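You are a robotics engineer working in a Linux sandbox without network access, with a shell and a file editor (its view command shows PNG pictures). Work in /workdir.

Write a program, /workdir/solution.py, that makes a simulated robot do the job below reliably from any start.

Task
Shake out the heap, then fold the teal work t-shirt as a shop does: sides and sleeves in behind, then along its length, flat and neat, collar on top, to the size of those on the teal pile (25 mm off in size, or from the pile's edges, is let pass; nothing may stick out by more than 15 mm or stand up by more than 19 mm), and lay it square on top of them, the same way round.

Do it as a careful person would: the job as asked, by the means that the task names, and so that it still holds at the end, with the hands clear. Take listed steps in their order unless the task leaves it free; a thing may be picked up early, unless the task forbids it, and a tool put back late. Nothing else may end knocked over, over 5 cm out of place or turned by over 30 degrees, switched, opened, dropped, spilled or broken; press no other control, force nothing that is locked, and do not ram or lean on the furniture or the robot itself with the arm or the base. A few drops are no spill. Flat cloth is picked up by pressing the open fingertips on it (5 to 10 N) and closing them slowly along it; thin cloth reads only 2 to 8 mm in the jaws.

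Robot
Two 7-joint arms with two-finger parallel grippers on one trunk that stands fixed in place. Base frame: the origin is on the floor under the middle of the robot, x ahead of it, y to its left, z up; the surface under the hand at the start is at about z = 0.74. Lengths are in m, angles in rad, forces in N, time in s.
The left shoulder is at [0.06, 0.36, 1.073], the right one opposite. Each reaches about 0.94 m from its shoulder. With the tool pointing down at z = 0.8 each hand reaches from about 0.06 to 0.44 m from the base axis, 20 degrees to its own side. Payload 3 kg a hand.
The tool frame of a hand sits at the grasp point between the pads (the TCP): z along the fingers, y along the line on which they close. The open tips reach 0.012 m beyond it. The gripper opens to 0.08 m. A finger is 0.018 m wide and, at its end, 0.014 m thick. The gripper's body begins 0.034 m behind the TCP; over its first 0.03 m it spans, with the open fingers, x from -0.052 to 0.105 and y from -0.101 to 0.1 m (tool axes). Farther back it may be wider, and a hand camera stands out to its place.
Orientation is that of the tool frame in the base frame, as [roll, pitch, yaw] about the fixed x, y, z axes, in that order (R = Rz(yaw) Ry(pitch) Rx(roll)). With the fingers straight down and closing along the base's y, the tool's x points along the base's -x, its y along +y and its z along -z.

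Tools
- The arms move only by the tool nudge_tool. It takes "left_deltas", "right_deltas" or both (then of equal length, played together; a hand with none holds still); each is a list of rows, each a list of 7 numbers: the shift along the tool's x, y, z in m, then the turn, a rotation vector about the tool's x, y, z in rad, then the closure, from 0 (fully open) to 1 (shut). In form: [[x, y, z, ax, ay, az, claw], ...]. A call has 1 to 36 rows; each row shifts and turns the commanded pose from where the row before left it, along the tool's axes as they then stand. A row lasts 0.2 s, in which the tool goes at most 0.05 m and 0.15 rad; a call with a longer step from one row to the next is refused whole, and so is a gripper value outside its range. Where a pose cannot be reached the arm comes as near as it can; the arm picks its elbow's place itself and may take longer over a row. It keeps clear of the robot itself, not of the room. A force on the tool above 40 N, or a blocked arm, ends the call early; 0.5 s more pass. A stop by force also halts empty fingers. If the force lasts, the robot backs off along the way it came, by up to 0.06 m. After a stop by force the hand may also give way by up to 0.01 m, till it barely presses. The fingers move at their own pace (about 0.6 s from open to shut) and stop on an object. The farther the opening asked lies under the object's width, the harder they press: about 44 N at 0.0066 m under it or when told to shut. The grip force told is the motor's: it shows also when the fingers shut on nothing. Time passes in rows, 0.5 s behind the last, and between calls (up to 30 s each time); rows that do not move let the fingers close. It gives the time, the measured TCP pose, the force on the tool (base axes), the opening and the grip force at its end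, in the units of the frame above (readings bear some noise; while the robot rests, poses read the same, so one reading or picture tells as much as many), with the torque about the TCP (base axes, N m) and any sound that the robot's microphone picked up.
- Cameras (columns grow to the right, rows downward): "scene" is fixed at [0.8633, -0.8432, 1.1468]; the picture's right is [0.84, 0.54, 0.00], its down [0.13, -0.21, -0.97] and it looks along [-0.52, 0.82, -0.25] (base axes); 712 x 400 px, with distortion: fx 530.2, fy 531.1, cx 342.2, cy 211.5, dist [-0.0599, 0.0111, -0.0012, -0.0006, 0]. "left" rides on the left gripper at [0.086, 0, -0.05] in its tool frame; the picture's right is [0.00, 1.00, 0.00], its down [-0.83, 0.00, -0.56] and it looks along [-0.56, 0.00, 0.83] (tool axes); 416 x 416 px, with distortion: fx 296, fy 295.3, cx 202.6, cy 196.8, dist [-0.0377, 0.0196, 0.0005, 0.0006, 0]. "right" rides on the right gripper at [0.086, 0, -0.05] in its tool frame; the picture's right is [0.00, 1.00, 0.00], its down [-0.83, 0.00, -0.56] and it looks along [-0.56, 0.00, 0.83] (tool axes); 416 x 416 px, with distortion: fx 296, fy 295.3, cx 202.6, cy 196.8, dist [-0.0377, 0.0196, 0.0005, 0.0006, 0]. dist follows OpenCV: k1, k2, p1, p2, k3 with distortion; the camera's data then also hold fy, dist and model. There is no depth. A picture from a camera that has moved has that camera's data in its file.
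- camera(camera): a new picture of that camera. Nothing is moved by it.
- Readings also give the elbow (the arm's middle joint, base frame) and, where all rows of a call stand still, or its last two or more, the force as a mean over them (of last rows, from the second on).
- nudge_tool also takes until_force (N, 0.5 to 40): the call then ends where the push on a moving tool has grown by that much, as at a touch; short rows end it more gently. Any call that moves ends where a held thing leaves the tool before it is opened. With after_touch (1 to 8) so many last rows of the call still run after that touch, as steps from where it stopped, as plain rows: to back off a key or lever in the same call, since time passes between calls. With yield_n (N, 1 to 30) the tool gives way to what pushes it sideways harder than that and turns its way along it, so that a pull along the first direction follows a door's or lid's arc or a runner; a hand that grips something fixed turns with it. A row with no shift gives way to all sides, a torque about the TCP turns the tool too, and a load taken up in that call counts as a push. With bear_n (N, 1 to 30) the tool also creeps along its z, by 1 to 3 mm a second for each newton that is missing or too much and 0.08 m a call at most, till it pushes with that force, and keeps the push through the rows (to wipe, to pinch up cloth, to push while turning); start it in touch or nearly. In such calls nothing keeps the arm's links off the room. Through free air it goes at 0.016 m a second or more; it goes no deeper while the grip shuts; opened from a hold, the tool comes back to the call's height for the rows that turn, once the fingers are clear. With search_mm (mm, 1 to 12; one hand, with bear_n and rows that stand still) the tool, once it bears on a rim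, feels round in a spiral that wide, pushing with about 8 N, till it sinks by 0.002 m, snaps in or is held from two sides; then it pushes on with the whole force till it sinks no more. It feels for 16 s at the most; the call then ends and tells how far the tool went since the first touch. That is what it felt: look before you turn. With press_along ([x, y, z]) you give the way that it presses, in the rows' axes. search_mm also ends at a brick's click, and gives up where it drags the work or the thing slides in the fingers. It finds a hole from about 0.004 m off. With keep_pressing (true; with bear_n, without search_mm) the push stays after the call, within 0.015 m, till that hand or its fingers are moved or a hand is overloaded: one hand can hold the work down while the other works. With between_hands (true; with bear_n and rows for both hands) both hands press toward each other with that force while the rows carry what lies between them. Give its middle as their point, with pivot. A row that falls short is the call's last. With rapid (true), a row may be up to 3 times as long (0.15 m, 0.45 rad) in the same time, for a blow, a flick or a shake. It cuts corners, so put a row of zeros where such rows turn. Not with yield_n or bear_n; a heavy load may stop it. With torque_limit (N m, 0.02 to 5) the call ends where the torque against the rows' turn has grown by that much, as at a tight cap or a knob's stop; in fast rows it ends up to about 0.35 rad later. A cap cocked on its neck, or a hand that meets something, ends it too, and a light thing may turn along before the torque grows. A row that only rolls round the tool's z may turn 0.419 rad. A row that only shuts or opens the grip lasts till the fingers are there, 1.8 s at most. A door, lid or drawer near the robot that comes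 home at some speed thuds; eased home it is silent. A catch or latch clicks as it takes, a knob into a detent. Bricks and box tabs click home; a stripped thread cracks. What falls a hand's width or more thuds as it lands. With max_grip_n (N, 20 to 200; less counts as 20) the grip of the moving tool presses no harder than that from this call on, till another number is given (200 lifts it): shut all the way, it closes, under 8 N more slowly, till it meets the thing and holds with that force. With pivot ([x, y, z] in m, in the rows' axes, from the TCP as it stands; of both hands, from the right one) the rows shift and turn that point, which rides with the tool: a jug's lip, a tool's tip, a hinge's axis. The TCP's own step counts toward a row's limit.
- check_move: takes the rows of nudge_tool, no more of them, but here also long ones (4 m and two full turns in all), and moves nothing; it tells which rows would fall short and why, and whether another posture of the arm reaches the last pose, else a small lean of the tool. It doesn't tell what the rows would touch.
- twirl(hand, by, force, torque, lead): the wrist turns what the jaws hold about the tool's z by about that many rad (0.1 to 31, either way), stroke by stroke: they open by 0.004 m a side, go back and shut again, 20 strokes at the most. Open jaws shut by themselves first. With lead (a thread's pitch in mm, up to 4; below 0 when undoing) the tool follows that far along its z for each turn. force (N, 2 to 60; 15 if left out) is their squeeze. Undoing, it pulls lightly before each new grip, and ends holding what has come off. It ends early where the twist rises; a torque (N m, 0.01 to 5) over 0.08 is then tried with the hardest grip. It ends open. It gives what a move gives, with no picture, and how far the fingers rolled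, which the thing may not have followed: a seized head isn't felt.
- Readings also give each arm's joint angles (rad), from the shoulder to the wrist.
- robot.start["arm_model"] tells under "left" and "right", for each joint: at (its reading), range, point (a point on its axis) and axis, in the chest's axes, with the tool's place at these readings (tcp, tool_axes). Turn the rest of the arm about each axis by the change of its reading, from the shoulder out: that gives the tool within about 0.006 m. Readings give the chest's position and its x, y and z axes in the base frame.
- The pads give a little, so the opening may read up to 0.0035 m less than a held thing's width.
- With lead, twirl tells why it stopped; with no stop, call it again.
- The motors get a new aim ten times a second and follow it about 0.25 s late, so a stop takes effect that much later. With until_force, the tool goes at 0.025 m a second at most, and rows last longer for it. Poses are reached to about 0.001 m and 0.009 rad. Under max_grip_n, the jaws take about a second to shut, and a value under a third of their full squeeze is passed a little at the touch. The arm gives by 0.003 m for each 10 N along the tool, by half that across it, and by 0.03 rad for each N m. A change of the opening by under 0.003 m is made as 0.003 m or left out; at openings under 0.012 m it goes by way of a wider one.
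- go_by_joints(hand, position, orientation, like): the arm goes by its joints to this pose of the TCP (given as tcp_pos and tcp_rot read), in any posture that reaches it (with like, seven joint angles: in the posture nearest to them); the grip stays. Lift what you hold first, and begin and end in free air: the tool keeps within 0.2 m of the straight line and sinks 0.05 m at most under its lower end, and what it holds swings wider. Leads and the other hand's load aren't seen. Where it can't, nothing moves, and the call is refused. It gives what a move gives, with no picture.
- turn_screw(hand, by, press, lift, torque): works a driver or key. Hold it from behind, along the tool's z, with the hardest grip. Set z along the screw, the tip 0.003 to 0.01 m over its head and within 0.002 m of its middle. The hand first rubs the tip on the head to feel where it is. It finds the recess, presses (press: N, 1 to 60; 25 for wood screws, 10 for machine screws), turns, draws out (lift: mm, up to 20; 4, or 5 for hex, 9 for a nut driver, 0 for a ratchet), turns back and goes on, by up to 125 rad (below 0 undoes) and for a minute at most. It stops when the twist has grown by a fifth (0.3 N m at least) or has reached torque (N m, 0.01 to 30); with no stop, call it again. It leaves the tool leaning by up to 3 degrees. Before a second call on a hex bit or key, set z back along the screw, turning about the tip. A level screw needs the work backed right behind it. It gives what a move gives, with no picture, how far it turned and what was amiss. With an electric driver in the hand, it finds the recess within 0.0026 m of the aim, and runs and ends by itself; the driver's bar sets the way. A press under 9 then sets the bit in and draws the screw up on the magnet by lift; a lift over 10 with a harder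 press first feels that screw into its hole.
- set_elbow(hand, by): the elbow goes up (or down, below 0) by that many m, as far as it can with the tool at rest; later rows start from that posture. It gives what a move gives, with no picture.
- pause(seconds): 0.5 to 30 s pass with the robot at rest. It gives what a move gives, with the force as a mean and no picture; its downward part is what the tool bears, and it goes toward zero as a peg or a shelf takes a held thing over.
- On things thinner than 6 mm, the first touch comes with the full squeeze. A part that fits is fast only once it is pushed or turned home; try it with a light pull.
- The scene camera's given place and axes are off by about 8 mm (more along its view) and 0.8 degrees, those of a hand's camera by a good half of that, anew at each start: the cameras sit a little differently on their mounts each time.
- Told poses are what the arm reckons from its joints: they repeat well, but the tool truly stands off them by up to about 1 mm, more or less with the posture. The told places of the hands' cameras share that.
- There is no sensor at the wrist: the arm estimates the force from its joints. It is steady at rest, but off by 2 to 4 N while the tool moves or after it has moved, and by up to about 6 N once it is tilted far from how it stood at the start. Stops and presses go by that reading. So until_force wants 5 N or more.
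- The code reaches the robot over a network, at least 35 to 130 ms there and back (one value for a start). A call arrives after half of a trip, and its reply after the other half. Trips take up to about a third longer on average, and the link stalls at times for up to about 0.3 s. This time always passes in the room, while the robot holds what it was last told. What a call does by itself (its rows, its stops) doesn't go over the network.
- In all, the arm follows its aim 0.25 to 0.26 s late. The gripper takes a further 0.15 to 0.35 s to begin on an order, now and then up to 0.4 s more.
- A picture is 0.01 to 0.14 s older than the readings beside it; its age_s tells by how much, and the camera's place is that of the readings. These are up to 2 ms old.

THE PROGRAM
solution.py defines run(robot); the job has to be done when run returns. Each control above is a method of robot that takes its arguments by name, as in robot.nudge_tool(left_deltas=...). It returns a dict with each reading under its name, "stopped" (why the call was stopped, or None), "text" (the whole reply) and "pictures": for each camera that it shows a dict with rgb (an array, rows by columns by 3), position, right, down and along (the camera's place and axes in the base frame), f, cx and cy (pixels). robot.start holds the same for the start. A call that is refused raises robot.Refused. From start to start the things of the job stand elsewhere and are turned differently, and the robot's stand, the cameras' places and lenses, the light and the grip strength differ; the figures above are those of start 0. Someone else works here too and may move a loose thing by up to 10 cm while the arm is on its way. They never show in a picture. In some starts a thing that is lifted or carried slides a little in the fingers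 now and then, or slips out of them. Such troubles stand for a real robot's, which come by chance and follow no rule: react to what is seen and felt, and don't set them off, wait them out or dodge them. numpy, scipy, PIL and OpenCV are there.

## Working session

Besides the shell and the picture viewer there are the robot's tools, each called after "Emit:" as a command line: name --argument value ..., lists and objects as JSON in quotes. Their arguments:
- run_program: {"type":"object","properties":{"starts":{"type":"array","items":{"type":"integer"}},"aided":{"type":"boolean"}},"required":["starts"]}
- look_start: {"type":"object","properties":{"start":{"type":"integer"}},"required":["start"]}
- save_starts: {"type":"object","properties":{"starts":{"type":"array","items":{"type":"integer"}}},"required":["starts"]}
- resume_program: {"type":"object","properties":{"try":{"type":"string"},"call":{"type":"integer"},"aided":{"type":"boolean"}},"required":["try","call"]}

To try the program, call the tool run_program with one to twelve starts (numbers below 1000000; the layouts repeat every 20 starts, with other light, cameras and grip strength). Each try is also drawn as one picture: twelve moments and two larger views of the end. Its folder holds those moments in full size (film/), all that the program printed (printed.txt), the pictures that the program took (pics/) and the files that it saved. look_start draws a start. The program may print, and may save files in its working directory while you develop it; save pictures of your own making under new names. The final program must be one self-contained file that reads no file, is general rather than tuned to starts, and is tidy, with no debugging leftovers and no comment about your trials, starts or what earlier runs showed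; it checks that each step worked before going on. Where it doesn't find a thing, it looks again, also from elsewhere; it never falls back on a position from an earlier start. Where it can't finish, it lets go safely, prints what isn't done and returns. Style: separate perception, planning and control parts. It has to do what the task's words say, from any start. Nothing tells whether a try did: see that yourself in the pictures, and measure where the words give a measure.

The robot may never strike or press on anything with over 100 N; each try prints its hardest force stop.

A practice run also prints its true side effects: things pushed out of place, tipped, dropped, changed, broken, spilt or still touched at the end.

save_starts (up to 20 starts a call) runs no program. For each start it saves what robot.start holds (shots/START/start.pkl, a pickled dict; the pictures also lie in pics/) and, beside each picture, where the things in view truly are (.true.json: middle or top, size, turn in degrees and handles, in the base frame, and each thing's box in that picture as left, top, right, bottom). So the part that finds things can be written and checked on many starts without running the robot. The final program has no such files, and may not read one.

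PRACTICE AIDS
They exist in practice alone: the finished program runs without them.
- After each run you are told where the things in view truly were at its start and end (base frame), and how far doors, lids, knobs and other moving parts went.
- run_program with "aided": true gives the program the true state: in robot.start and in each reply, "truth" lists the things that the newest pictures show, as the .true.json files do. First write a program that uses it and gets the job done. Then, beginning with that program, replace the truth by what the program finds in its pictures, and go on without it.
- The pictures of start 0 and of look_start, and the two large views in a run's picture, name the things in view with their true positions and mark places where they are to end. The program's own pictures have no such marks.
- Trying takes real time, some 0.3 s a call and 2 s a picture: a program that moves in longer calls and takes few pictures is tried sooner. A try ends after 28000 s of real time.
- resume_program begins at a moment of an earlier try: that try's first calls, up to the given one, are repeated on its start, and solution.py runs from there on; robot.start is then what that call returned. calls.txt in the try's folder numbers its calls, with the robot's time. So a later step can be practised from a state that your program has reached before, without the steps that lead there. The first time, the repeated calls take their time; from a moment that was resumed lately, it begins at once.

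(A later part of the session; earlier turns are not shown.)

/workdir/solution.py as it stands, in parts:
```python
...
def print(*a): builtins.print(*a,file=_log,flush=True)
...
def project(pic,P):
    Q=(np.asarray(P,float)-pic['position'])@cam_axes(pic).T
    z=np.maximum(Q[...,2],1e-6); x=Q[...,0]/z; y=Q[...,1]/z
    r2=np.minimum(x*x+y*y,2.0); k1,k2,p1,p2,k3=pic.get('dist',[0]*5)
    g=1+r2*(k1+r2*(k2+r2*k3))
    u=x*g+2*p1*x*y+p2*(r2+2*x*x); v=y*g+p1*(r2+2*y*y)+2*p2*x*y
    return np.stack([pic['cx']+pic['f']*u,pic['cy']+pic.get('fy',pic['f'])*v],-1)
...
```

View /workdir/dev/v.png

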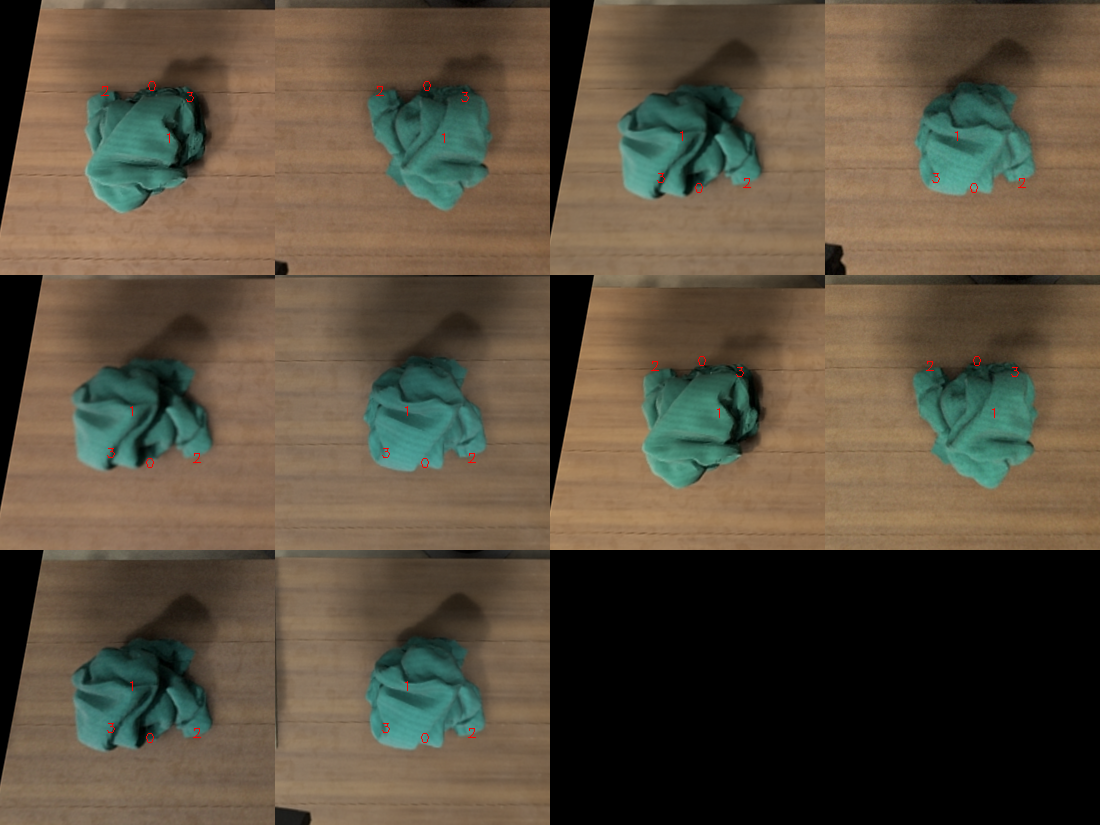

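```bash
mkdir -p /workdir/src && cd /workdir/src && cat > 1_head.py <<'E'
"""Shake out a t-shirt, fold it as a shop does and lay it square on the pile."""
import cv2
import numpy as np
from scipy.optimize import least_squares
from scipy.spatial.transform import Rotation

TABLE = 0.74
HANDS = ("left", "right")
OTHER = {"left": "right", "right": "left"}
SIDE = {"left": 1, "right": -1}
SHOULDER = {"left": np.array([0.06, 0.36, 1.073]), "right": np.array([0.06, -0.36, 1.073])}
QUARTER = np.pi / 2
rad = np.radians


class Trouble(Exception):
    """A step did not come out as it should."""


def vec(*values):
    return np.array(values, float)


def norm(v):
    return float(np.linalg.norm(v))


def unit(v):
    return np.asarray(v, float) / max(norm(v), 1e-9)


def heading(a):
    return vec(np.cos(a), np.sin(a))


def angle(v):
    return float(np.arctan2(v[1], v[0]))


def perp(v):
    return vec(-v[1], v[0])


def wrap(a, period=2 * np.pi):
    return (a + period / 2) % period - period / 2


class Frame:
    """Axes on the table: v runs along the heading, u to the left of it."""

    def __init__(self, origin, turn):
        self.origin, self.turn = np.asarray(origin, float), turn
        self.along, self.across = heading(turn), perp(heading(turn))

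    def point(self, v, u):
        return self.origin + np.multiply.outer(v, self.along) + np.multiply.outer(u, self.across)

    def coords(self, points):
        offset = np.asarray(points)[..., :2] - self.origin
        return offset @ self.along, offset @ self.across


E
cat > 2_see.py <<'E'
# ---------------------------------------------------------------- perception

CELL = 0.002
MAP_ORIGIN = vec(0.14, -1.12)
MAP_SHAPE = (500, 780)
MAP_POINTS = MAP_ORIGIN + CELL * np.stack(np.indices(MAP_SHAPE), -1)
PILE_TOP = 0.785


def at_height(points, z):
    points = np.asarray(points, float)
    return np.concatenate([points, np.full(points.shape[:-1] + (1,), z)], -1)


def cells(points):
    """Map columns and rows of table points, in OpenCV's order."""
    return ((np.asarray(points) - MAP_ORIGIN) / CELL)[..., ::-1]


def disc(radius):
    size = 2 * int(round(radius)) + 1
    return cv2.getStructuringElement(cv2.MORPH_ELLIPSE, (size, size))


class View:
    """One picture with its camera model and its cloth and wood pixels."""

    def __init__(self, picture):
        self.rgb = np.asarray(picture["rgb"])
        self.eye = np.asarray(picture["position"], float)
        self.axes = np.array([picture["right"], picture["down"], picture["along"]], float)
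        self.focal = vec(picture["f"], picture.get("fy", picture["f"]))
        self.centre = vec(picture["cx"], picture["cy"])
        self.dist = np.array(picture.get("dist", [0] * 5), float)
        red, green, blue = cv2.split(cv2.GaussianBlur(self.rgb.astype(np.float32), (0, 0), 0.7))
        self.cloth = (green - red > 0.14 * (green + red) + 2) & (green > 0.85 * blue)
        self.wood = (red - green > 0.08 * (green + red) + 2) & (green > blue)

    def project(self, points):
        local = (np.asarray(points, float) - self.eye) @ self.axes.T
        depth = np.maximum(local[..., 2], 1e-6)
        x, y = local[..., 0] / depth, local[..., 1] / depth
        k1, k2, p1, p2, k3 = self.dist
        r2 = np.minimum(x * x + y * y, 2.0)
        gain = 1 + r2 * (k1 + r2 * (k2 + r2 * k3))
        u = x * gain + 2 * p1 * x * y + p2 * (r2 + 2 * x * x)
        v = y * gain + p1 * (r2 + 2 * y * y) + 2 * p2 * x * y
        return np.clip(self.centre + self.focal * np.stack([u, v], -1), -3000, 3000)

    def rays(self, pixels):
        matrix = np.eye(3)
        matrix[[0, 1], [0, 1]], matrix[:2, 2] = self.focal, self.centre
        flat = cv2.undistortPoints(np.asarray(pixels, float).reshape(-1, 1, 2), matrix, self.dist)
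        return at_height(flat[:, 0], 1.0) @ self.axes

    def sample(self, image, points):
        """The image's values at a two-dimensional array of points in space."""
        pixels = self.project(points).astype(np.float32)
        return cv2.remap(image.astype(np.float32), pixels[..., 0], pixels[..., 1], cv2.INTER_LINEAR)

    def from_above(self, image, z):
        return self.sample(image, at_height(MAP_POINTS, z))

    def cloth_beside(self, pile):
        """The cloth pixels that do not belong to the pile."""
        box = np.concatenate([at_height(pile.corners(0.012), z) for z in (TABLE, PILE_TOP + 0.005)])
        hidden = np.zeros(self.cloth.shape, np.uint8)
        if ((box - self.eye) @ self.axes[2]).min() > 0.05:
            cv2.fillConvexPoly(hidden, cv2.convexHull(self.project(box).astype(np.int32)), 1)
        return self.cloth & (hidden == 0)


class Rectangle(Frame):
    """A folded shirt or the pile, seen from above; the origin is its middle."""

    def __init__(self, origin, turn, length, width):
        super().__init__(origin, turn)
        self.length, self.width = length, width

    def corners(self, margin=0.0):
        return self.point(vec(-1, -1, 1, 1) * (self.length / 2 + margin),
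                          vec(-1, 1, 1, -1) * (self.width / 2 + margin))


class Patch:
    """A connected piece of cloth on the table map."""

    def __init__(self, mask):
        contours, _ = cv2.findContours(mask.astype(np.uint8), cv2.RETR_EXTERNAL, cv2.CHAIN_APPROX_NONE)
        contour = max(contours, key=len)
        self.mask = cv2.drawContours(np.zeros(MAP_SHAPE, np.uint8), [contour], -1, 1, -1) > 0
        self.outline = MAP_ORIGIN + CELL * contour[:, 0, ::-1]
        self.points = MAP_POINTS[self.mask]
        self.area = len(self.points) * CELL ** 2
        self.middle = self.points.mean(0)

    def inward(self, place, radius=0.06):
        near = self.points[np.linalg.norm(self.points - place, axis=1) < radius]
        return unit(near.mean(0) - place)

    def tip(self, way):
        """The end that lies farthest along a direction."""
        reach = self.points @ way
        return self.points[reach > reach.max() - 0.005].mean(0)

    def lobes(self):
        """Places on the outline, those that stick out most first."""
        kernel = disc(0.06 / CELL).astype(np.float32)
        filled = cv2.filter2D(self.mask.astype(np.float32), -1, kernel / kernel.sum())
        columns, rows = np.round(cells(self.outline)).astype(int).T
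        found = []
        for place in self.outline[np.argsort(filled[rows, columns])]:
            if all(norm(place - other) > 0.08 for other in found):
                found.append(place)
        return found


def patches(mask, least=0.004):
    """The pieces of a mask, the largest first."""
    clean = cv2.morphologyEx(mask.astype(np.uint8), cv2.MORPH_OPEN, disc(1))
    clean = cv2.morphologyEx(clean, cv2.MORPH_CLOSE, disc(2))
    _, labels, stats, _ = cv2.connectedComponentsWithStats(clean)
    order = 1 + np.argsort(-stats[1:, cv2.CC_STAT_AREA])
    return [Patch(labels == k) for k in order if stats[k, cv2.CC_STAT_AREA] * CELL ** 2 > least]


def find_shirt(views, pile, z=TABLE + 0.005):
    """The largest piece of cloth beside the pile that no view shows as bare table."""
    cloth = np.any([view.from_above(view.cloth_beside(pile), z) > 0.5 for view in views], 0)
    wood = np.any([view.from_above(view.wood, z) > 0.5 for view in views], 0)
    found = patches(cloth & ~wood, 0.001)
    return found[0] if found else None


def find_pile(view):
    """The piece of cloth that fills its bounding rectangle best."""
    best, best_fill = None, 0.88
    for patch in patches(view.from_above(view.cloth, PILE_TOP) > 0.5, 0.05):
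        middle, size, degrees = cv2.minAreaRect(patch.outline.astype(np.float32))
        turn = wrap(rad(degrees) + (QUARTER if size[1] > size[0] else 0), np.pi)
        fill = patch.area / (size[0] * size[1])
        if fill > best_fill:
            best, best_fill = Rectangle(middle, turn, max(size), min(size)), fill
    return best


def track_pile(view, pile):
    """The pile near its last known place, also where the shirt lies against it."""
    step, half = 0.004, 0.28
    grid = step * (np.stack(np.indices((201, 201)), -1) - 100)
    seen = view.sample(view.cloth, at_height(pile.origin + grid, PILE_TOP))
    count = int(half / step)
    local = grid[100 - count:101 + count, 100 - count:101 + count]
    best = (0.6, pile)
    for turn in pile.turn + rad(np.arange(-30, 31, 2)):
        v, u = Frame((0, 0), turn).coords(local)
        outside = np.maximum(abs(v) - pile.length / 2, abs(u) - pile.width / 2)
        inner, outer = (outside < 0) & (outside > -0.04), (outside > 0) & (outside < 0.04)
        template = (inner / inner.sum() - outer / outer.sum()).astype(np.float32)
        _, score, _, (column, row) = cv2.minMaxLoc(cv2.matchTemplate(seen, template, cv2.TM_CCORR))
        if score > best[0]:
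            middle = pile.origin + grid[row + count, column + count]
            best = (score, Rectangle(middle, turn, pile.length, pile.width))
    return best[1]


def hanging_length(view, pile, grip):
    """How far the cloth hangs down from a grip, seen from the side."""
    normal = unit(grip[:2] - view.eye[:2])
    drop, aside = np.meshgrid(np.arange(0.05, 0.9, 0.004), np.arange(-0.25, 0.25, 0.004), indexing="ij")
    sheet = np.dstack([grip[:2] + aside[..., None] * perp(normal), grip[2] - drop])
    seen = (view.sample(view.cloth_beside(pile), sheet) > 0.5).astype(np.uint8)
    count, labels, stats, _ = cv2.connectedComponentsWithStats(seen)
    if count < 2:
        return 0.0
    largest = labels == 1 + np.argmax(stats[1:, cv2.CC_STAT_AREA])
    return float(drop[largest].max()) if drop[largest].min() < 0.25 else 0.0


def cloth_below(view, pile, grip):
    """The share of cloth straight under a hand that holds a sheet spread along y."""
    drop, aside = np.meshgrid(np.arange(0.14, 0.28, 0.01), np.arange(-0.1, 0.101, 0.01), indexing="ij")
    sheet = grip + np.dstack([0 * drop, aside, -drop])
    return float(view.sample(view.cloth_beside(pile), sheet).mean())


def find_shoulders(patch, sleeve_end, hem_end):
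    """Both shoulders of a shirt that lies doubled along the line from a sleeve to a hem corner."""
    fold = unit(hem_end - sleeve_end)
    out = perp(fold) * np.sign(perp(fold) @ (patch.middle - sleeve_end))
    tip = patch.tip(unit(-fold - out))
    outline = np.roll(patch.outline, -np.argmin(np.linalg.norm(patch.outline - tip, axis=1)), 0)
    if (outline[90] - outline[-90]) @ out < 0:
        outline = outline[::-1]
    near = np.argmax(np.linalg.norm(outline - tip, axis=1) > 0.145)
    apart = np.linalg.norm(outline[near:] - outline[near], axis=1)
    far = near + np.argmax(apart > min(0.37, apart.max() - 0.01))
    return outline[near], outline[far]


E
cat > 3_plan.py <<'E'
# ------------------------------------------------------------------ planning
# A pose is [x, y, z, yaw, lean_x, lean_y, closure]. With yaw 0 the jaws close along y and the
# camera is on the robot's side; lean is the way the fingers point off the vertical, times the angle.
# A closure of NaN leaves the jaws as they are.

DOWN = np.diag([-1.0, 1.0, -1.0])
CAMERA_PLACE = vec(0.086, 0, -0.05)
CAMERA_AXIS = vec(-0.561, 0, 0.828)
KEEP = np.nan


def tool_axes(yaw, lean):
    tilt = Rotation.from_rotvec([lean[1], -lean[0], 0])
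    return (tilt * Rotation.from_rotvec([0, 0, yaw])).as_matrix() @ DOWN


def azimuth(hand, place):
    return angle(np.asarray(place)[:2] - SHOULDER[hand][:2])


def middle_yaw(hand, place):
    """The yaw at which the wrist stands in the middle of its range."""
    return azimuth(hand, place) - SIDE[hand] * np.pi / 4


def stretch(hand, place, lean):
    """The distance from shoulder to wrist that a pose needs; the arm allows 0.719 m."""
    fingers = tool_axes(0, lean)[:, 2]
    flange = np.asarray(place) - 0.21 * fingers - SHOULDER[hand]
    along = flange @ fingers
    return np.hypot(along, norm(flange - along * fingers) - 0.088)


def easy_lean(hand, place, way=None, most=90, limit=0.68):
    """The least lean along a direction that keeps the elbow bent."""
    way = heading(azimuth(hand, place)) if way is None else way
    tilts = rad(np.arange(0, most + 1.0, 2))
    needs = np.array([stretch(hand, place, tilt * way) for tilt in tilts])
    return tilts[np.argmax(needs <= max(limit, needs.min() + 0.004))] * way


def pose(hand, place, yaw=None, lean=None, closure=KEEP):
    yaw = azimuth(hand, place) if yaw is None else yaw
    lean = easy_lean(hand, place) if lean is None else lean
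    if np.isscalar(lean):
        lean = lean * heading(azimuth(hand, place))
    middle = middle_yaw(hand, place)
    return vec(*place, middle + wrap(yaw - middle), *lean, closure)


def camera_pose(hand, eye, target, yaw=None):
    """The pose that puts a hand's camera at a place and aims it at a target."""
    sight = unit(target - eye)
    yaw = angle(sight) if yaw is None else yaw
    lean = least_squares(lambda lean: tool_axes(yaw, lean) @ CAMERA_AXIS - sight, [0, 0]).x
    return pose(hand, eye - tool_axes(yaw, lean) @ CAMERA_PLACE, yaw, lean, 0.0)


def shifted(start, dx=0.0, dy=0.0, dz=0.0, closure=None):
    moved = start + vec(dx, dy, dz, 0, 0, 0, 0)
    if closure is not None:
        moved[6] = closure
    return moved


def turn_between(a, b):
    return Rotation.from_matrix(tool_axes(a[3], a[4:6]).T @ tool_axes(b[3], b[4:6])).magnitude()


def interpolate(starts, ways, step, turn):
    """One pose per row for each hand; the hands pass their way points together."""
    now, paths = dict(starts), {hand: [] for hand in ways}
    for k in range(max(map(len, ways.values()))):
        goals, count = {}, 1
        for hand, way in ways.items():
            goal = way[min(k, len(way) - 1)]
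            goals[hand] = np.where(np.isnan(goal), now[hand], goal)
            marks = np.linspace(now[hand], goals[hand], 5)
            turned = sum(turn_between(a, b) for a, b in zip(marks, marks[1:]))
            count = max(count, int(np.ceil(max(norm(marks[-1, :3] - marks[0, :3]) / step, turned / turn))))
        for hand in ways:
            paths[hand] += list(np.linspace(now[hand], goals[hand], count + 1)[1:])
        now = goals
    return paths


def to_rows(place, axes, path, scale=1):
    """Poses as steps in the tool's own axes."""
    rows = []
    for goal in path:
        shift = axes.T @ (goal[:3] - place)
        turn = Rotation.from_matrix(axes.T @ tool_axes(goal[3], goal[4:6])).as_rotvec()
        shift *= min(1, 0.0499 * scale / max(norm(shift), 1e-9))
        turn *= min(1, 0.1499 * scale / max(norm(turn), 1e-9))
        rows.append([*map(float, shift), *map(float, turn), float(np.clip(goal[6], 0, 1))])
        place, axes = place + axes @ shift, axes @ Rotation.from_rotvec(turn).as_matrix()
    return rows


def pinch_pose(hand, place, closing, z=TABLE, near_yaw=None):
    """Fingertips on the cloth, closing along a direction, with the wrist in easy range."""
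    near_yaw = middle_yaw(hand, place) if near_yaw is None else near_yaw
    yaw = near_yaw + wrap(angle(closing) + QUARTER - near_yaw, np.pi)
    tcp = vec(*place, z + 0.012)
    return pose(hand, tcp, yaw, easy_lean(hand, tcp, heading(azimuth(hand, place)), 16, 0.70))


def can_pinch(hand, place):
    return 0.27 < norm(place - SHOULDER[hand][:2]) < 0.83


def sheet_pose(hand, place, yaw, forward):
    """A hand that holds up an edge: it leans only across that edge."""
    return pose(hand, place, yaw, easy_lean(hand, place, forward))


E
cat > 4_ctrl.py <<'E'
# ------------------------------------------------------------------- control

PINCH_OPENING = 1 - 0.05 / 0.08
PINCH_FORCE = 7
HELD_WIDTH = 0.0015


class Arms:
    """Moves the two hands and keeps their newest readings."""

    def __init__(self, robot):
        self.robot = robot
        self.readings = dict(robot.start)
        self.closure = {hand: 1.0 if self.width(hand) < 0.02 else 0.0 for hand in HANDS}

    def place(self, hand):
        return np.array(self.readings[hand + "_tcp_pos"], float)

    def axes(self, hand):
        return Rotation.from_euler("xyz", self.readings[hand + "_tcp_rot"]).as_matrix()

    def width(self, hand):
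        return self.readings[hand + "_gripper_width"]

    def holds(self, hand):
        return self.closure[hand] > 0.9 and self.width(hand) > HELD_WIDTH

    def here(self, hand):
        axes, place = self.axes(hand), self.place(hand)
        lean = unit(axes[:2, 2]) * np.arccos(np.clip(-axes[2, 2], -1, 1))
        level = tool_axes(0, lean)
        yaw = np.arctan2(-axes[:, 0] @ level[:, 1], axes[:, 0] @ level[:, 0])
        guess = azimuth(hand, place) + SIDE[hand] * self.readings[hand + "_joint angles"][6]
        return vec(*place, guess + wrap(yaw - guess), *lean, KEEP)

    def send(self, rows, **options):
        try:
            reply = self.robot.nudge_tool(**{hand + "_deltas": r for hand, r in rows.items()}, **options)
        except self.robot.Refused as refusal:
            raise Trouble(f"a move was refused: {refusal}") from refusal
        self.readings.update(reply)
        self.closure.update({hand: r[-1][6] for hand, r in rows.items()})
        if reply.get("stopped") and "until_force" not in options:
            raise Trouble(reply["stopped"])

    def play(self, paths, slack=0.03, **options):
        scale = 3 if options.get("rapid") else 1
        for first in range(0, max(map(len, paths.values())), 36):
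            self.send({hand: to_rows(self.place(hand), self.axes(hand), path[first:first + 36], scale)
                       for hand, path in paths.items()}, **options)
        for hand, path in paths.items():
            miss = norm(self.place(hand) - path[-1][:3])
            if miss > .006: dbg('SHORT', hand, miss, path[-1])  #DEV
            if miss > slack:
                raise Trouble(f"the {hand} hand did not get to its place")

    def go(self, ways, step=0.048, turn=0.14, **options):
        """Move hands through way points: {hand: pose or list of poses}."""
        ways = {hand: way if isinstance(way, list) else [way] for hand, way in ways.items()}
        starts = {hand: shifted(self.here(hand), closure=self.closure[hand]) for hand in ways}
        self.play(interpolate(starts, ways, step, turn), **options)

    def look(self, hand):
        reply = self.robot.camera(camera=hand)
        self.readings.update(reply)
        return View(reply["pictures"][hand])

    def pinch(self, poses):
        """Press the open fingertips on the cloth and close them along it."""
        self.go({hand: [shifted(p, dz=0.07, closure=PINCH_OPENING), shifted(p, dz=0.01, closure=PINCH_OPENING)]
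                 for hand, p in poses.items()}, slack=0.012)
        self.send({hand: [[0] * 6 + [PINCH_OPENING]] * 2 for hand in poses}, bear_n=PINCH_FORCE)
        self.send({hand: [[0] * 6 + [1]] for hand in poses}, bear_n=PINCH_FORCE)
        self.check_grip(poses)

    def check_grip(self, hands):
        for hand in hands:
            if not self.holds(hand):
                raise Trouble(f"the {hand} hand holds no cloth")

    def let_go(self, hands, rise=0.1):
        """Open the jaws and draw them off the cloth."""
        self.send({hand: [[0] * 6 + [PINCH_OPENING]] for hand in hands})
        self.go({hand: shifted(self.here(hand), dz=rise) for hand in hands})


E
cat > 5_job.py <<'E'
# ------------------------------------------------------------------- the job

FOLDING_PLACE = Frame((0.26, -0.14), rad(10))
DIAGONAL = 0.64


class Job:
    def __init__(self, robot):
        self.arms = Arms(robot)
        self.pile = None
        self.views = []

    def survey(self):
        """Look down with both cameras; returns the shirt's patch."""
        arms = self.arms
        goals = {"left": camera_pose("left", vec(0.40, 0.02, 1.42), vec(0.62, -0.08, TABLE), 0),
                 "right": camera_pose("right", vec(0.40, -0.42, 1.42), vec(0.60, -0.44, TABLE), 0)}
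        arms.go(goals)
        self.views = [arms.look(hand) for hand in HANDS]
        self.pile = track_pile(self.views[1], self.pile) if self.pile else find_pile(self.views[1])
        if self.pile is None:
            raise Trouble("the pile is not in sight")
        shirt = find_shirt(self.views, self.pile)
        if shirt is None:
            raise Trouble("the shirt is not in sight")
        dbg('survey', self.pile.origin, self.pile.turn, self.pile.length, self.pile.width, shirt.area, shirt=shirt.outline, pile=self.pile.corners())  #DEV
        return shirt

    def take_lobe(self, shirt):
        for place in shirt.lobes():
            for hand in HANDS:
                if can_pinch(hand, place):
                    inward = shirt.inward(place)
                    dbg('lobe', hand, place, inward, marks=[place])  #DEV
                    self.arms.pinch({hand: pinch_pose(hand, place + 0.02 * inward, inward)})
                    return hand
        raise Trouble("the shirt is out of reach")

    def hang(self, hand):
        """Lift the shirt clear of the table; returns the length that hangs down."""
        arms, other = self.arms, OTHER[hand]
        grip = vec(0.52, -0.12, 1.58)
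        eye = vec(0.36, grip[1] + 0.62 * SIDE[other], 1.2)
        watch = camera_pose(other, eye, vec(*grip[:2], 1.12))
        arms.go({hand: [shifted(arms.here(hand), dz=0.2), pose(hand, grip, lean=rad(70))],
                 other: [shifted(arms.here(other), dz=0.1 * (arms.place(other)[2] < 1.1)), watch]})
        arms.check_grip([hand])
        length = hanging_length(arms.look(other), self.pile, arms.place(hand))
        dbg('length', hand, length)  #DEV
        if length < 0.15:
            raise Trouble("the shirt does not hang from the hand")
        return length

    def take_lowest(self, hand, length):
        """Trail the lowest tip onto the table and pinch it with the other hand."""
        arms, other = self.arms, OTHER[hand]
        way = vec(0, SIDE[hand])
        spot = vec(0.55, -0.12) - 0.1 * way
        touch = pose(hand, vec(*spot, TABLE + length + 0.03))
        trailed = pose(hand, vec(*(spot + 0.33 * way), TABLE + max(length - 0.2, 0.15)))
        watch = camera_pose(other, vec(*(spot - 0.12 * way), 1.2), vec(*(spot + 0.05 * way), TABLE), angle(way))
        arms.go({hand: [touch, trailed], other: [arms.here(other), watch]})
        shirt = find_shirt([arms.look(other)], self.pile)
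        if shirt is None:
            raise Trouble("the shirt's lowest tip is not in sight")
        tip = shirt.tip(-way)
        inward = shirt.inward(tip)
        dbg('tip', tip, inward, shirt=shirt.outline, marks=[tip])  #DEV
        arms.pinch({other: pinch_pose(other, tip + 0.02 * inward, inward)})

    def lay_diagonal(self, length):
        """Spread the shirt between the hands and lay it down; returns its sleeve end and hem end."""
        arms = self.arms
        half = (length - 0.04) / 2

        def held(x, y, z):
            return {hand: pose(hand, vec(x, y + SIDE[hand] * half, z), 0) for hand in HANDS}

        up = held(0.66, -0.1, 1.2)
        arms.go({hand: [shifted(arms.here(hand), dz=0.15 * (arms.place(hand)[2] < 0.85)), up[hand]] for hand in HANDS})
        arms.check_grip(HANDS)
        share = {hand: cloth_below(arms.look(hand), self.pile, arms.place(hand)) for hand in HANDS}
        sleeve = max(HANDS, key=share.get)
        dbg('share', share)  #DEV
        y = 0.13 - half if sleeve == "left" else -0.38 + half
        touch, down = held(0.66, y, 1.1), held(0.38, y, 0.83)
        arms.go({hand: [touch[hand], down[hand]] for hand in HANDS})
        arms.let_go(HANDS)
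        return down[sleeve][:2], down[OTHER[sleeve]][:2]

    def lay_flat(self, shirt, shoulders):
        """Take both shoulders, shake the shirt and lay it out with the collar toward the robot."""
        arms, place = self.arms, FOLDING_PLACE
        right, left = sorted((p + 0.018 * shirt.inward(p) for p in shoulders), key=lambda p: p[1])
        across = unit(left - right)
        yaws = {hand: -SIDE[hand] * QUARTER for hand in HANDS}
        arms.pinch({hand: pinch_pose(hand, p, perp(across), near_yaw=yaws[hand] + angle(across) - QUARTER)
                    for hand, p in zip(HANDS, (left, right))})
        half = norm(left - right) / 2 - 0.005

        def held(v, z, spread=0.0):
            return {hand: sheet_pose(hand, vec(*place.point(v, SIDE[hand] * (half + spread)), z),
                                     yaws[hand] + place.turn, place.along) for hand in HANDS}

        up = held(0.36, 1.42)
        arms.go({hand: [shifted(arms.here(hand), dz=0.15), up[hand]] for hand in HANDS})
        arms.check_grip(HANDS)
        arms.look('scene')  #DEV
        arms.go(held(0.36, 1.42, 0.04), slack=1, until_force=5)
        half = norm(arms.place("left") - arms.place("right")) / 2 - 0.004
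        dbg('spread', norm(left - right), half * 2)  #DEV
        flicks = [held(v, z) for v, z in [(0.36, 1.42), (0.46, 1.44), (0.46, 1.44), (0.34, 1.38), (0.34, 1.38)] * 2]
        arms.play({hand: [shifted(f[hand], closure=1) for f in flicks] for hand in HANDS}, rapid=True)
        arms.look('scene')  #DEV
        way = [held(0.62, 1.38)] + [held(v, TABLE + v - 0.045) for v in np.linspace(0.62, 0.09, 7)]
        arms.go({hand: [w[hand] for w in way] for hand in HANDS})
        arms.check_grip(HANDS)
        arms.let_go(HANDS)

    def open_out(self):
        hand = self.take_lobe(self.survey())
        for _ in range(4):
            length = self.hang(hand)
            self.take_lowest(hand, length)
            if length > DIAGONAL:
                break
            self.arms.go({hand: pose(hand, vec(*self.arms.place(hand)[:2], TABLE + 0.1))})
            self.arms.let_go([hand])
            hand = OTHER[hand]
        ends = self.lay_diagonal(length)
        shirt = self.survey()
        shoulders = find_shoulders(shirt, *ends)
        dbg('shoulders', *shoulders, marks=shoulders)  #DEV
        self.lay_flat(shirt, shoulders)
        self.survey()


def run(robot):
    job = Job(robot)
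    try:
        job.open_out()
        job.arms.go({'left': camera_pose('left', vec(.3, -.13, 1.05), vec(.32, -.13, TABLE), -QUARTER), 'right': pose('right', vec(.45, -.6, 1.2))})  #DEV
        job.arms.look('left')  #DEV
    except Trouble as trouble:
        print("Not done:", trouble)
E
cat > 9_dev.py <<'E'


import pickle, sys, time
_log = open('log.txt', 'w')
np.set_printoptions(precision=3, suppress=True, linewidth=200)
_state = dict(n=0, t0=time.time(), k=0)
def _fmt(a):
    if isinstance(a, (float, np.floating)): return '%.3f' % a
    if isinstance(a, dict): return '{' + ', '.join(f'{k}: {_fmt(v)}' for k, v in a.items()) + '}'
    if isinstance(a, (list, tuple)): return '[' + ', '.join(map(_fmt, a)) + ']'
    return str(a)
def dbg(tag, *a, **data):
    print('  *', tag, *map(_fmt, a), file=_log, flush=True)
    if data:
        _state['k'] += 1
        pickle.dump(data, open(f"d{_state['n']:03d}_{_state['k']:02d}_{tag}.pkl", 'wb'))
class _Proxy:
    def __init__(s, r): s.r = r; s.start = r.start; s.Refused = r.Refused
    def __getattr__(s, name):
        def call(**kw):
            f = sys._getframe(1); names = []
            while f and len(names) < 2:
                if f.f_code.co_name not in ('send', 'play', 'go', 'look', '<listcomp>', '<dictcomp>'): names.append(f.f_code.co_name)
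                f = f.f_back
            rep = getattr(s.r, name)(**kw); _state['n'] += 1; n = _state['n']
            if name == 'camera':
                c = kw['camera']; pic = dict(rep['pictures'][c]); pic['truth'] = rep.get('truth'); pic['hand'] = c
                if c in HANDS: pic['tcp'] = rep.get(c + '_tcp_pos'); pic['rot'] = rep.get(c + '_tcp_rot')
                pickle.dump(pic, open(f'p{n:03d}_{names[0]}_{c}.pkl', 'wb'))
                t = [t for t in rep.get('truth') or [] if 'work' in t['name']]
                print(f'#{n} camera {c}', *([] if not t else [{k: t[0][k] for k in ('own_corners', 'neck', 'top_z', 'lies_open')}]), file=_log, flush=True)
            elif name == 'check_move': pass
            else:
                hs = [h for h in HANDS if h + '_deltas' in kw or kw.get('hand') == h]
                print(f'#{n}', '<'.join(names), 't=%.1f real=%.0f' % (rep['clock'], time.time() - _state['t0']), rep.get('stopped') or '',
                      *[f"\n    {h[0]} p={np.array(rep[h+'_tcp_pos'])} F={rep[h+'_contact_force']} w={rep[h+'_gripper_width']} q={np.round(rep[h+'_joint angles'],1).tolist()}" for h in hs], file=_log, flush=True)
                if not rep['text'].startswith('clock'): print('    TEXT', rep['text'].split('clock:')[0].strip(), file=_log, flush=True)
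            return rep
        return call
_run = run
def run(robot):
    _state['rng'] = np.random.default_rng(int(next(iter(robot.start['pictures'].values()))['rgb'].sum())) if robot.start.get('pictures') else np.random.default_rng(0)
    _run(_Proxy(robot))
E
cat > /workdir/build.py <<'E'
import sys,glob
final='--final' in sys.argv
extra=[a for a in sys.argv[1:] if a.endswith('.py')]
parts=[f for f in sorted(glob.glob('/workdir/src/[1-8]*.py'))]
text=''.join(open(f).read() for f in parts+extra)
if final: text=''.join(l for l in text.splitlines(True) if not l.rstrip().endswith('#DEV'))
else: text+=open('/workdir/src/9_dev.py').read()
open('/workdir/solution.py','w').write(text)
compile(text,'solution.py','exec'); print(len(text.splitlines()),'lines')
E
cat > /workdir/dev/t2.py <<'E'
import json,glob,os,sys,pickle
for _f in sorted(glob.glob('/workdir/src/[1-8]*.py')): exec(compile(open(_f).read(),_f,'exec'))
np.set_printoptions(precision=3,suppress=True,linewidth=200)
def dbg(*a,**k): pass
def load(png):
    p=json.load(open(png[:-4]+'.json')); p={k:(np.array(v) if isinstance(v,list) else v) for k,v in p.items()}
    p['rgb']=cv2.imread(png)[...,::-1].copy(); return p
def show(ims,cols=4,out='/workdir/dev/v.png',labels=None,h=None):
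    if h: ims=[cv2.resize(i,(int(i.shape[1]*h/i.shape[0]),h),interpolation=cv2.INTER_AREA if h<i.shape[0] else cv2.INTER_CUBIC) for i in ims]
    H=max(i.shape[0] for i in ims);W=max(i.shape[1] for i in ims); cols=min(cols,len(ims))
    M=np.zeros((H*((len(ims)+cols-1)//cols),W*cols,3),np.uint8)
    for k,i in enumerate(ims):
        if i.ndim==2: i=np.dstack([i]*3)
        M[k//cols*H:k//cols*H+i.shape[0],k%cols*W:k%cols*W+i.shape[1]]=i
        if labels: cv2.putText(M,str(labels[k]),(k%cols*W+4,k//cols*H+i.shape[0]-6),0,.5,(255,255,0),1,cv2.LINE_AA)
    cv2.imwrite(out,M[...,::-1])
def pk(pat): return [pickle.load(open(f,'rb')) for f in sorted(glob.glob(pat))]
def top(pic,box=(.2,1.0,-.6,.3),res=.002,z=.745,lines=[],marks=[],grid=True):
    v=pic if isinstance(pic,View) else View(pic); x0,x1,y0,y1=box
    X,Y=np.meshgrid(np.arange(x0,x1,res),np.arange(y0,y1,res),indexing='ij')
    uv=v.project(np.dstack([X,Y,0*X+z])).astype(np.float32)
    im=cv2.remap(v.rgb,uv[...,0],uv[...,1],cv2.INTER_CUBIC)
    px=lambda P:np.round((np.asarray(P)[...,1::-1]-[y0,x0])/res*8).astype(np.int32)
    if grid:
        for x in np.arange(np.ceil(x0*10)/10,x1-res,.1):
            r=int(round((x-x0)/res)); im[r:r+1,::8]=255; cv2.putText(im,'%.1f'%x,(0,r),0,.35,(255,255,0))
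        for y in np.arange(np.ceil(y0*10)/10,y1-res,.1):
            c=int(round((y-y0)/res)); im[::8,c:c+1]=255; cv2.putText(im,'%.1f'%y,(c,10),0,.35,(255,255,0))
    for k,l in enumerate(lines): cv2.polylines(im,[px(l)],True,[(255,0,0),(255,255,0),(255,0,255)][k%3],1,cv2.LINE_AA,3)
    for m in marks: cv2.circle(im,tuple(map(int,px(m))),32,(255,0,255),2,cv2.LINE_AA,3)
    return im
def runs(n): return sorted(glob.glob(f'/workdir/runs/{n:03d}_*'),key=lambda d:int(d.split('start')[-1]))
def sid(d): return d.split('start')[-1]
E
cd /workdir && python3 build.py && cat > /tmp/a.py <<'E'
exec(open('/workdir/dev/t2.py').read())
import time
for s in [0,1,9]:
    ps=pk(f'/workdir/runs/010_start{s}/p*_cal_*.pkl'); pp=pk(f'/workdir/runs/010_start{s}/p*_pile_*.pkl')
    t=time.time()
    pile=find_pile(View(pp[0])); print(pile.origin,pile.turn,pile.length,pile.width,time.time()-t)
    q=track_pile(View(pp[1]),pile); print(q.origin,q.turn,time.time()-t)
    sh=find_shirt([View(p) for p in ps[:2]],pile); print(sh.area,sh.lobes()[:3],time.time()-t)
for d in ['005_start4','006_start12']:
    v=View(load(sorted(glob.glob(f'/workdir/runs/{d}/pics/*.png'))[-1]))
    sh=find_shirt([v],Rectangle((.51,-.69),0,.36,.29)); print(find_shoulders(sh,vec(.38,.2),vec(.38,-.48)))
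E
python3 /tmp/a.py
```

```text
652 lines
[ 0.491 -0.735] -0.06656797513345758 0.354812353849411 0.2804442048072815 0.08123373985290527Traceback (most recent call last):
  File "/tmp/a.py", line 7, in <module>
    q=track_pile(View(pp[1]),pile); print(q.origin,q.turn,time.time()-t)
                      ~~^^^
IndexError: list index out of range
```

```bash
cd /workdir && sed -i 's/View(pp\[1\])/View(pp[-1])/' /tmp/a.py && python3 /tmp/a.py
```

```text
[ 0.491 -0.735] -0.06656797513345758 0.354812353849411 0.2804442048072815 0.0521240234375
[ 0.491 -0.735] -0.06656797513345758 0.10278677940368652
0.03902 [array([ 0.446, -0.366]), array([ 0.6  , -0.332]), array([ 0.424, -0.168])] 0.21794486045837402
[ 0.512 -0.748] 0.07304070493911063 0.35203444957733154 0.27832910418510437 0.02530956268310547
[ 0.504 -0.668] 0.10794728997899722 0.07809257507324219
0.041268 [array([ 0.606, -0.14 ]), array([ 0.442, -0.17 ]), array([ 0.63 , -0.346])] 0.18184900283813477
[ 0.491 -0.748] 0.07393898085241601 0.3615279495716095 0.28662213683128357 0.025181055068969727
[ 0.495 -0.736] 0.14375215093218918 0.0772256851196289
0.045072 [array([ 0.6  , -0.136]), array([ 0.444, -0.164]), array([ 0.488, -0.4  ])] 0.1937103271484375
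(array([0.508, 0.196]), array([ 0.74 , -0.094]))
(array([0.5  , 0.196]), array([ 0.736, -0.09 ]))
```

Emit:
run_program --starts '[0,1,2,3,4,5,6,7,8,11,14,18]' --aided true

```text
start 0: the program ran to its end; ended at 76 s after 38 calls; force stops 0; side effects: none; picture: runs/011_start0/film.png
truly, at the start (base frame, m): teal work t-shirt middle [0.519, -0.235, 0.781], its own corners (two of the hem, then the upper outer ends) [[0.424, -0.248, 0.749], [0.527, -0.213, 0.741], [0.433, -0.342, 0.748], [0.444, -0.171, 0.741]], the middle of its top edge [0.625, -0.269, 0.744], 12% lying open; folded teal t-shirt middle [0.501, -0.737, 0.778], turned -94.0 degrees; folded teal t-shirt middle [0.506, -0.751, 0.758], turned -97.0 degrees; laundry board middle [0.501, -0.743, 0.744], turned -95.0 degrees
truly, at the end (base frame, m): teal work t-shirt middle [0.492, -0.117, 0.748], its own corners (two of the hem, then the upper outer ends) [[0.557, -0.305, 0.758], [0.615, -0.136, 0.754], [0.442, 0.151, 0.749], [0.775, -0.208, 0.741]], the middle of its top edge [0.643, 0.1, 0.742], 57% lying open; folded teal t-shirt middle [0.501, -0.737, 0.778], turned -94.0 degrees

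start 1: the program ran to its end; ended at 81 s after 38 calls; force stops 0; side effects: none; picture: runs/011_start1/film.png
truly, at the start (base frame, m): teal work t-shirt middle [0.531, -0.265, 0.781], its own corners (two of the hem, then the upper outer ends) [[0.626, -0.253, 0.749], [0.523, -0.287, 0.741], [0.617, -0.158, 0.748], [0.606, -0.33, 0.741]], the middle of its top edge [0.425, -0.231, 0.744], 12% lying open; folded teal t-shirt middle [0.529, -0.747, 0.778], turned -85.0 degrees; folded teal t-shirt middle [0.534, -0.75, 0.758], turned -88.0 degrees; laundry board middle [0.53, -0.752, 0.744], turned -86.0 degrees
truly, at the end (base frame, m): teal work t-shirt middle [0.554, -0.104, 0.747], its own corners (two of the hem, then the upper outer ends) [[0.898, -0.3, 0.745], [0.815, 0.071, 0.741], [0.362, 0.133, 0.741], [0.441, -0.377, 0.756]], the middle of its top edge [0.381, -0.069, 0.749], 78% lying open

start 2: the program ran to its end; ended at 76 s after 38 calls; force stops 0; side effects: none; picture: runs/011_start2/film.png
truly, at the start (base frame, m): teal work t-shirt middle [0.519, -0.235, 0.781], its own corners (two of the hem, then the upper outer ends) [[0.424, -0.248, 0.749], [0.527, -0.213, 0.741], [0.433, -0.342, 0.748], [0.444, -0.171, 0.741]], the middle of its top edge [0.625, -0.269, 0.744], 12% lying open
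truly, at the end (base frame, m): teal work t-shirt middle [0.545, -0.09, 0.75], its own corners (two of the hem, then the upper outer ends) [[0.492, -0.275, 0.742], [0.829, -0.2, 0.748], [0.766, 0.128, 0.741], [0.469, -0.016, 0.75]], the middle of its top edge [0.415, 0.165, 0.742], 64% lying open

start 3: the program ran to its end; ended at 11 s after 6 calls; force stops 0; side effects: work tee is still touched; picture: runs/011_start3/film.png
truly, at the start (base frame, m): teal work t-shirt middle [0.519, -0.235, 0.781], its own corners (two of the hem, then the upper outer ends) [[0.424, -0.248, 0.749], [0.527, -0.213, 0.741], [0.433, -0.342, 0.748], [0.444, -0.171, 0.741]], the middle of its top edge [0.625, -0.27, 0.744], 12% lying open; folded teal t-shirt middle [0.507, -0.689, 0.778], turned -103.0 degrees; folded teal t-shirt middle [0.509, -0.694, 0.758], turned -105.0 degrees; laundry board middle [0.506, -0.694, 0.744], turned -104.0 degrees
truly, at the end (base frame, m): teal work t-shirt middle [0.525, -0.236, 0.77], its own corners (two of the hem, then the upper outer ends) [[0.424, -0.248, 0.749], [0.526, -0.213, 0.741], [0.432, -0.342, 0.748], [0.444, -0.171, 0.741]], the middle of its top edge [0.627, -0.275, 0.744], 12% lying open
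Not done: the left hand holds no cloth

start 4: the program ran to its end; ended at 74 s after 38 calls; force stops 0; side effects: none; picture: runs/011_start4/film.png
truly, at the start (base frame, m): teal work t-shirt middle [0.531, -0.265, 0.781], its own corners (two of the hem, then the upper outer ends) [[0.626, -0.253, 0.749], [0.523, -0.287, 0.741], [0.617, -0.158, 0.748], [0.606, -0.33, 0.741]], the middle of its top edge [0.425, -0.231, 0.744], 12% lying open; folded teal t-shirt middle [0.513, -0.659, 0.778], turned -92.0 degrees; folded teal t-shirt middle [0.519, -0.67, 0.758], turned -95.0 degrees; laundry board middle [0.513, -0.665, 0.744], turned -93.0 degrees
truly, at the end (base frame, m): teal work t-shirt middle [0.541, -0.13, 0.748], its own corners (two of the hem, then the upper outer ends) [[0.761, -0.281, 0.742], [0.83, -0.015, 0.741], [0.441, 0.142, 0.741], [0.415, -0.339, 0.763]], the middle of its top edge [0.385, -0.041, 0.747], 73% lying open; folded teal t-shirt middle [0.513, -0.659, 0.778], turned -92.0 degrees; folded teal t-shirt middle [0.519, -0.67, 0.758], turned -95.0 degrees

start 5: the program ran to its end; ended at 77 s after 38 calls; force stops 0; side effects: none; picture: runs/011_start5/film.png
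truly, at the start (base frame, m): teal work t-shirt middle [0.531, -0.265, 0.781], its own corners (two of the hem, then the upper outer ends) [[0.626, -0.252, 0.749], [0.523, -0.287, 0.741], [0.617, -0.158, 0.748], [0.606, -0.329, 0.741]], the middle of its top edge [0.425, -0.231, 0.744], 12% lying open; folded teal t-shirt middle [0.504, -0.653, 0.778], turned -76.0 degrees; folded teal t-shirt middle [0.508, -0.656, 0.758], turned -79.0 degrees; laundry board middle [0.505, -0.659, 0.744], turned -78.0 degrees
truly, at the end (base frame, m): teal work t-shirt middle [0.563, -0.109, 0.748], its own corners (two of the hem, then the upper outer ends) [[0.879, -0.306, 0.751], [0.817, 0.056, 0.741], [0.397, 0.142, 0.741], [0.438, -0.38, 0.761]], the middle of its top edge [0.368, -0.079, 0.75], 79% lying open; folded teal t-shirt middle [0.504, -0.653, 0.778], turned -76.0 degrees; folded teal t-shirt middle [0.508, -0.656, 0.758], turned -79.0 degrees

start 6: the program ran to its end; ended at 78 s after 38 calls; force stops 0; side effects: none; picture: runs/011_start6/film.png
truly, at the start (base frame, m): teal work t-shirt middle [0.531, -0.265, 0.781], its own corners (two of the hem, then the upper outer ends) [[0.626, -0.253, 0.749], [0.523, -0.287, 0.741], [0.617, -0.158, 0.748], [0.606, -0.33, 0.741]], the middle of its top edge [0.425, -0.231, 0.744], 12% lying open; folded teal t-shirt middle [0.507, -0.707, 0.778], turned -80.0 degrees; folded teal t-shirt middle [0.512, -0.706, 0.758], turned -82.0 degrees; laundry board middle [0.508, -0.713, 0.744], turned -81.0 degrees
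truly, at the end (base frame, m): teal work t-shirt middle [0.551, -0.127, 0.747], its own corners (two of the hem, then the upper outer ends) [[0.805, -0.284, 0.742], [0.852, 0.03, 0.742], [0.423, 0.202, 0.732], [0.47, -0.28, 0.757]], the middle of its top edge [0.386, -0.083, 0.749], 75% lying open; folded teal t-shirt middle [0.507, -0.707, 0.778], turned -80.0 degrees

start 7: the program ran to its end; ended at 8 s after 6 calls; force stops 0; side effects: work tee is still touched; picture: runs/011_start7/film.png
truly, at the start (base frame, m): teal work t-shirt middle [0.531, -0.265, 0.781], its own corners (two of the hem, then the upper outer ends) [[0.626, -0.252, 0.749], [0.523, -0.287, 0.741], [0.617, -0.158, 0.748], [0.606, -0.329, 0.741]], the middle of its top edge [0.425, -0.231, 0.744], 12% lying open; folded teal t-shirt middle [0.475, -0.669, 0.778], turned -88.0 degrees; folded teal t-shirt middle [0.481, -0.676, 0.758], turned -91.0 degrees; laundry board middle [0.475, -0.675, 0.744], turned -90.0 degrees
truly, at the end (base frame, m): teal work t-shirt middle [0.53, -0.267, 0.776], its own corners (two of the hem, then the upper outer ends) [[0.626, -0.252, 0.749], [0.523, -0.287, 0.741], [0.617, -0.158, 0.748], [0.607, -0.33, 0.741]], the middle of its top edge [0.424, -0.229, 0.744], 12% lying open; folded teal t-shirt middle [0.475, -0.669, 0.778], turned -88.0 degrees; laundry board middle [0.475, -0.675, 0.744], turned -90.0 degrees; folded teal t-shirt middle [0.481, -0.676, 0.758], turned -91.0 degrees
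Not done: the right hand holds no cloth

start 8: the program ran to its end; ended at 79 s after 38 calls; force stops 0; side effects: none; picture: runs/011_start8/film.png
truly, at the start (base frame, m): teal work t-shirt middle [0.531, -0.265, 0.781], its own corners (two of the hem, then the upper outer ends) [[0.626, -0.252, 0.749], [0.523, -0.287, 0.741], [0.617, -0.158, 0.748], [0.606, -0.329, 0.741]], the middle of its top edge [0.425, -0.231, 0.744], 12% lying open; folded teal t-shirt middle [0.491, -0.651, 0.778], turned -91.0 degrees; laundry board middle [0.491, -0.656, 0.744], turned -92.0 degrees
truly, at the end (base frame, m): teal work t-shirt middle [0.559, -0.12, 0.747], its own corners (two of the hem, then the upper outer ends) [[0.854, -0.24, 0.75], [0.856, 0.065, 0.741], [0.391, 0.095, 0.749], [0.496, -0.304, 0.768]], the middle of its top edge [0.371, -0.084, 0.748], 75% lying open; folded teal t-shirt middle [0.491, -0.651, 0.778], turned -91.0 degrees; folded teal t-shirt middle [0.497, -0.66, 0.758], turned -93.0 degrees

start 11: the program ran to its end; ended at 77 s after 38 calls; force stops 0; side effects: none; picture: runs/011_start11/film.png
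truly, at the start (base frame, m): teal work t-shirt middle [0.519, -0.235, 0.781], its own corners (two of the hem, then the upper outer ends) [[0.424, -0.248, 0.749], [0.527, -0.213, 0.741], [0.433, -0.342, 0.748], [0.444, -0.171, 0.741]], the middle of its top edge [0.625, -0.269, 0.744], 12% lying open; folded teal t-shirt middle [0.489, -0.74, 0.778], turned -83.0 degrees; folded teal t-shirt middle [0.494, -0.74, 0.758], turned -86.0 degrees; laundry board middle [0.49, -0.745, 0.744], turned -84.0 degrees
truly, at the end (base frame, m): teal work t-shirt middle [0.558, -0.101, 0.749], its own corners (two of the hem, then the upper outer ends) [[0.512, -0.348, 0.754], [0.86, -0.311, 0.741], [0.728, 0.123, 0.741], [0.471, -0.045, 0.756]], the middle of its top edge [0.41, 0.154, 0.742], 69% lying open; folded teal t-shirt middle [0.489, -0.74, 0.778], turned -83.0 degrees

start 14: the program ran to its end; ended at 77 s after 38 calls; force stops 0; side effects: none; picture: runs/011_start14/film.png
truly, at the start (base frame, m): teal work t-shirt middle [0.519, -0.235, 0.781], its own corners (two of the hem, then the upper outer ends) [[0.424, -0.248, 0.749], [0.527, -0.213, 0.741], [0.433, -0.342, 0.748], [0.444, -0.171, 0.741]], the middle of its top edge [0.625, -0.27, 0.744], 12% lying open; folded teal t-shirt middle [0.513, -0.711, 0.778], turned -107.0 degrees; folded teal t-shirt middle [0.513, -0.712, 0.758], turned -109.0 degrees; laundry board middle [0.511, -0.717, 0.744], turned -108.0 degrees
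truly, at the end (base frame, m): teal work t-shirt middle [0.549, -0.034, 0.747], its own corners (two of the hem, then the upper outer ends) [[0.8, 0.2, 0.731], [0.863, -0.127, 0.747], [0.488, -0.337, 0.741], [0.455, 0.081, 0.761]], the middle of its top edge [0.392, -0.116, 0.747], 74% lying open; folded teal t-shirt middle [0.513, -0.711, 0.778], turned -107.0 degrees

start 18: the program ran to its end; ended at 74 s after 38 calls; force stops 0; side effects: none; picture: runs/011_start18/film.png
truly, at the start (base frame, m): teal work t-shirt middle [0.531, -0.265, 0.781], its own corners (two of the hem, then the upper outer ends) [[0.626, -0.252, 0.749], [0.523, -0.287, 0.741], [0.617, -0.158, 0.748], [0.606, -0.329, 0.741]], the middle of its top edge [0.425, -0.231, 0.744], 12% lying open; folded teal t-shirt middle [0.469, -0.703, 0.778], turned -87.0 degrees; folded teal t-shirt middle [0.474, -0.708, 0.758], turned -90.0 degrees; laundry board middle [0.47, -0.708, 0.744], turned -89.0 degrees
truly, at the end (base frame, m): teal work t-shirt middle [0.525, -0.127, 0.748], its own corners (two of the hem, then the upper outer ends) [[0.779, -0.288, 0.741], [0.865, 0.01, 0.741], [0.401, 0.119, 0.741], [0.426, -0.341, 0.764]], the middle of its top edge [0.384, -0.036, 0.749], 71% lying open; folded teal t-shirt middle [0.469, -0.703, 0.778], turned -87.0 degrees
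```

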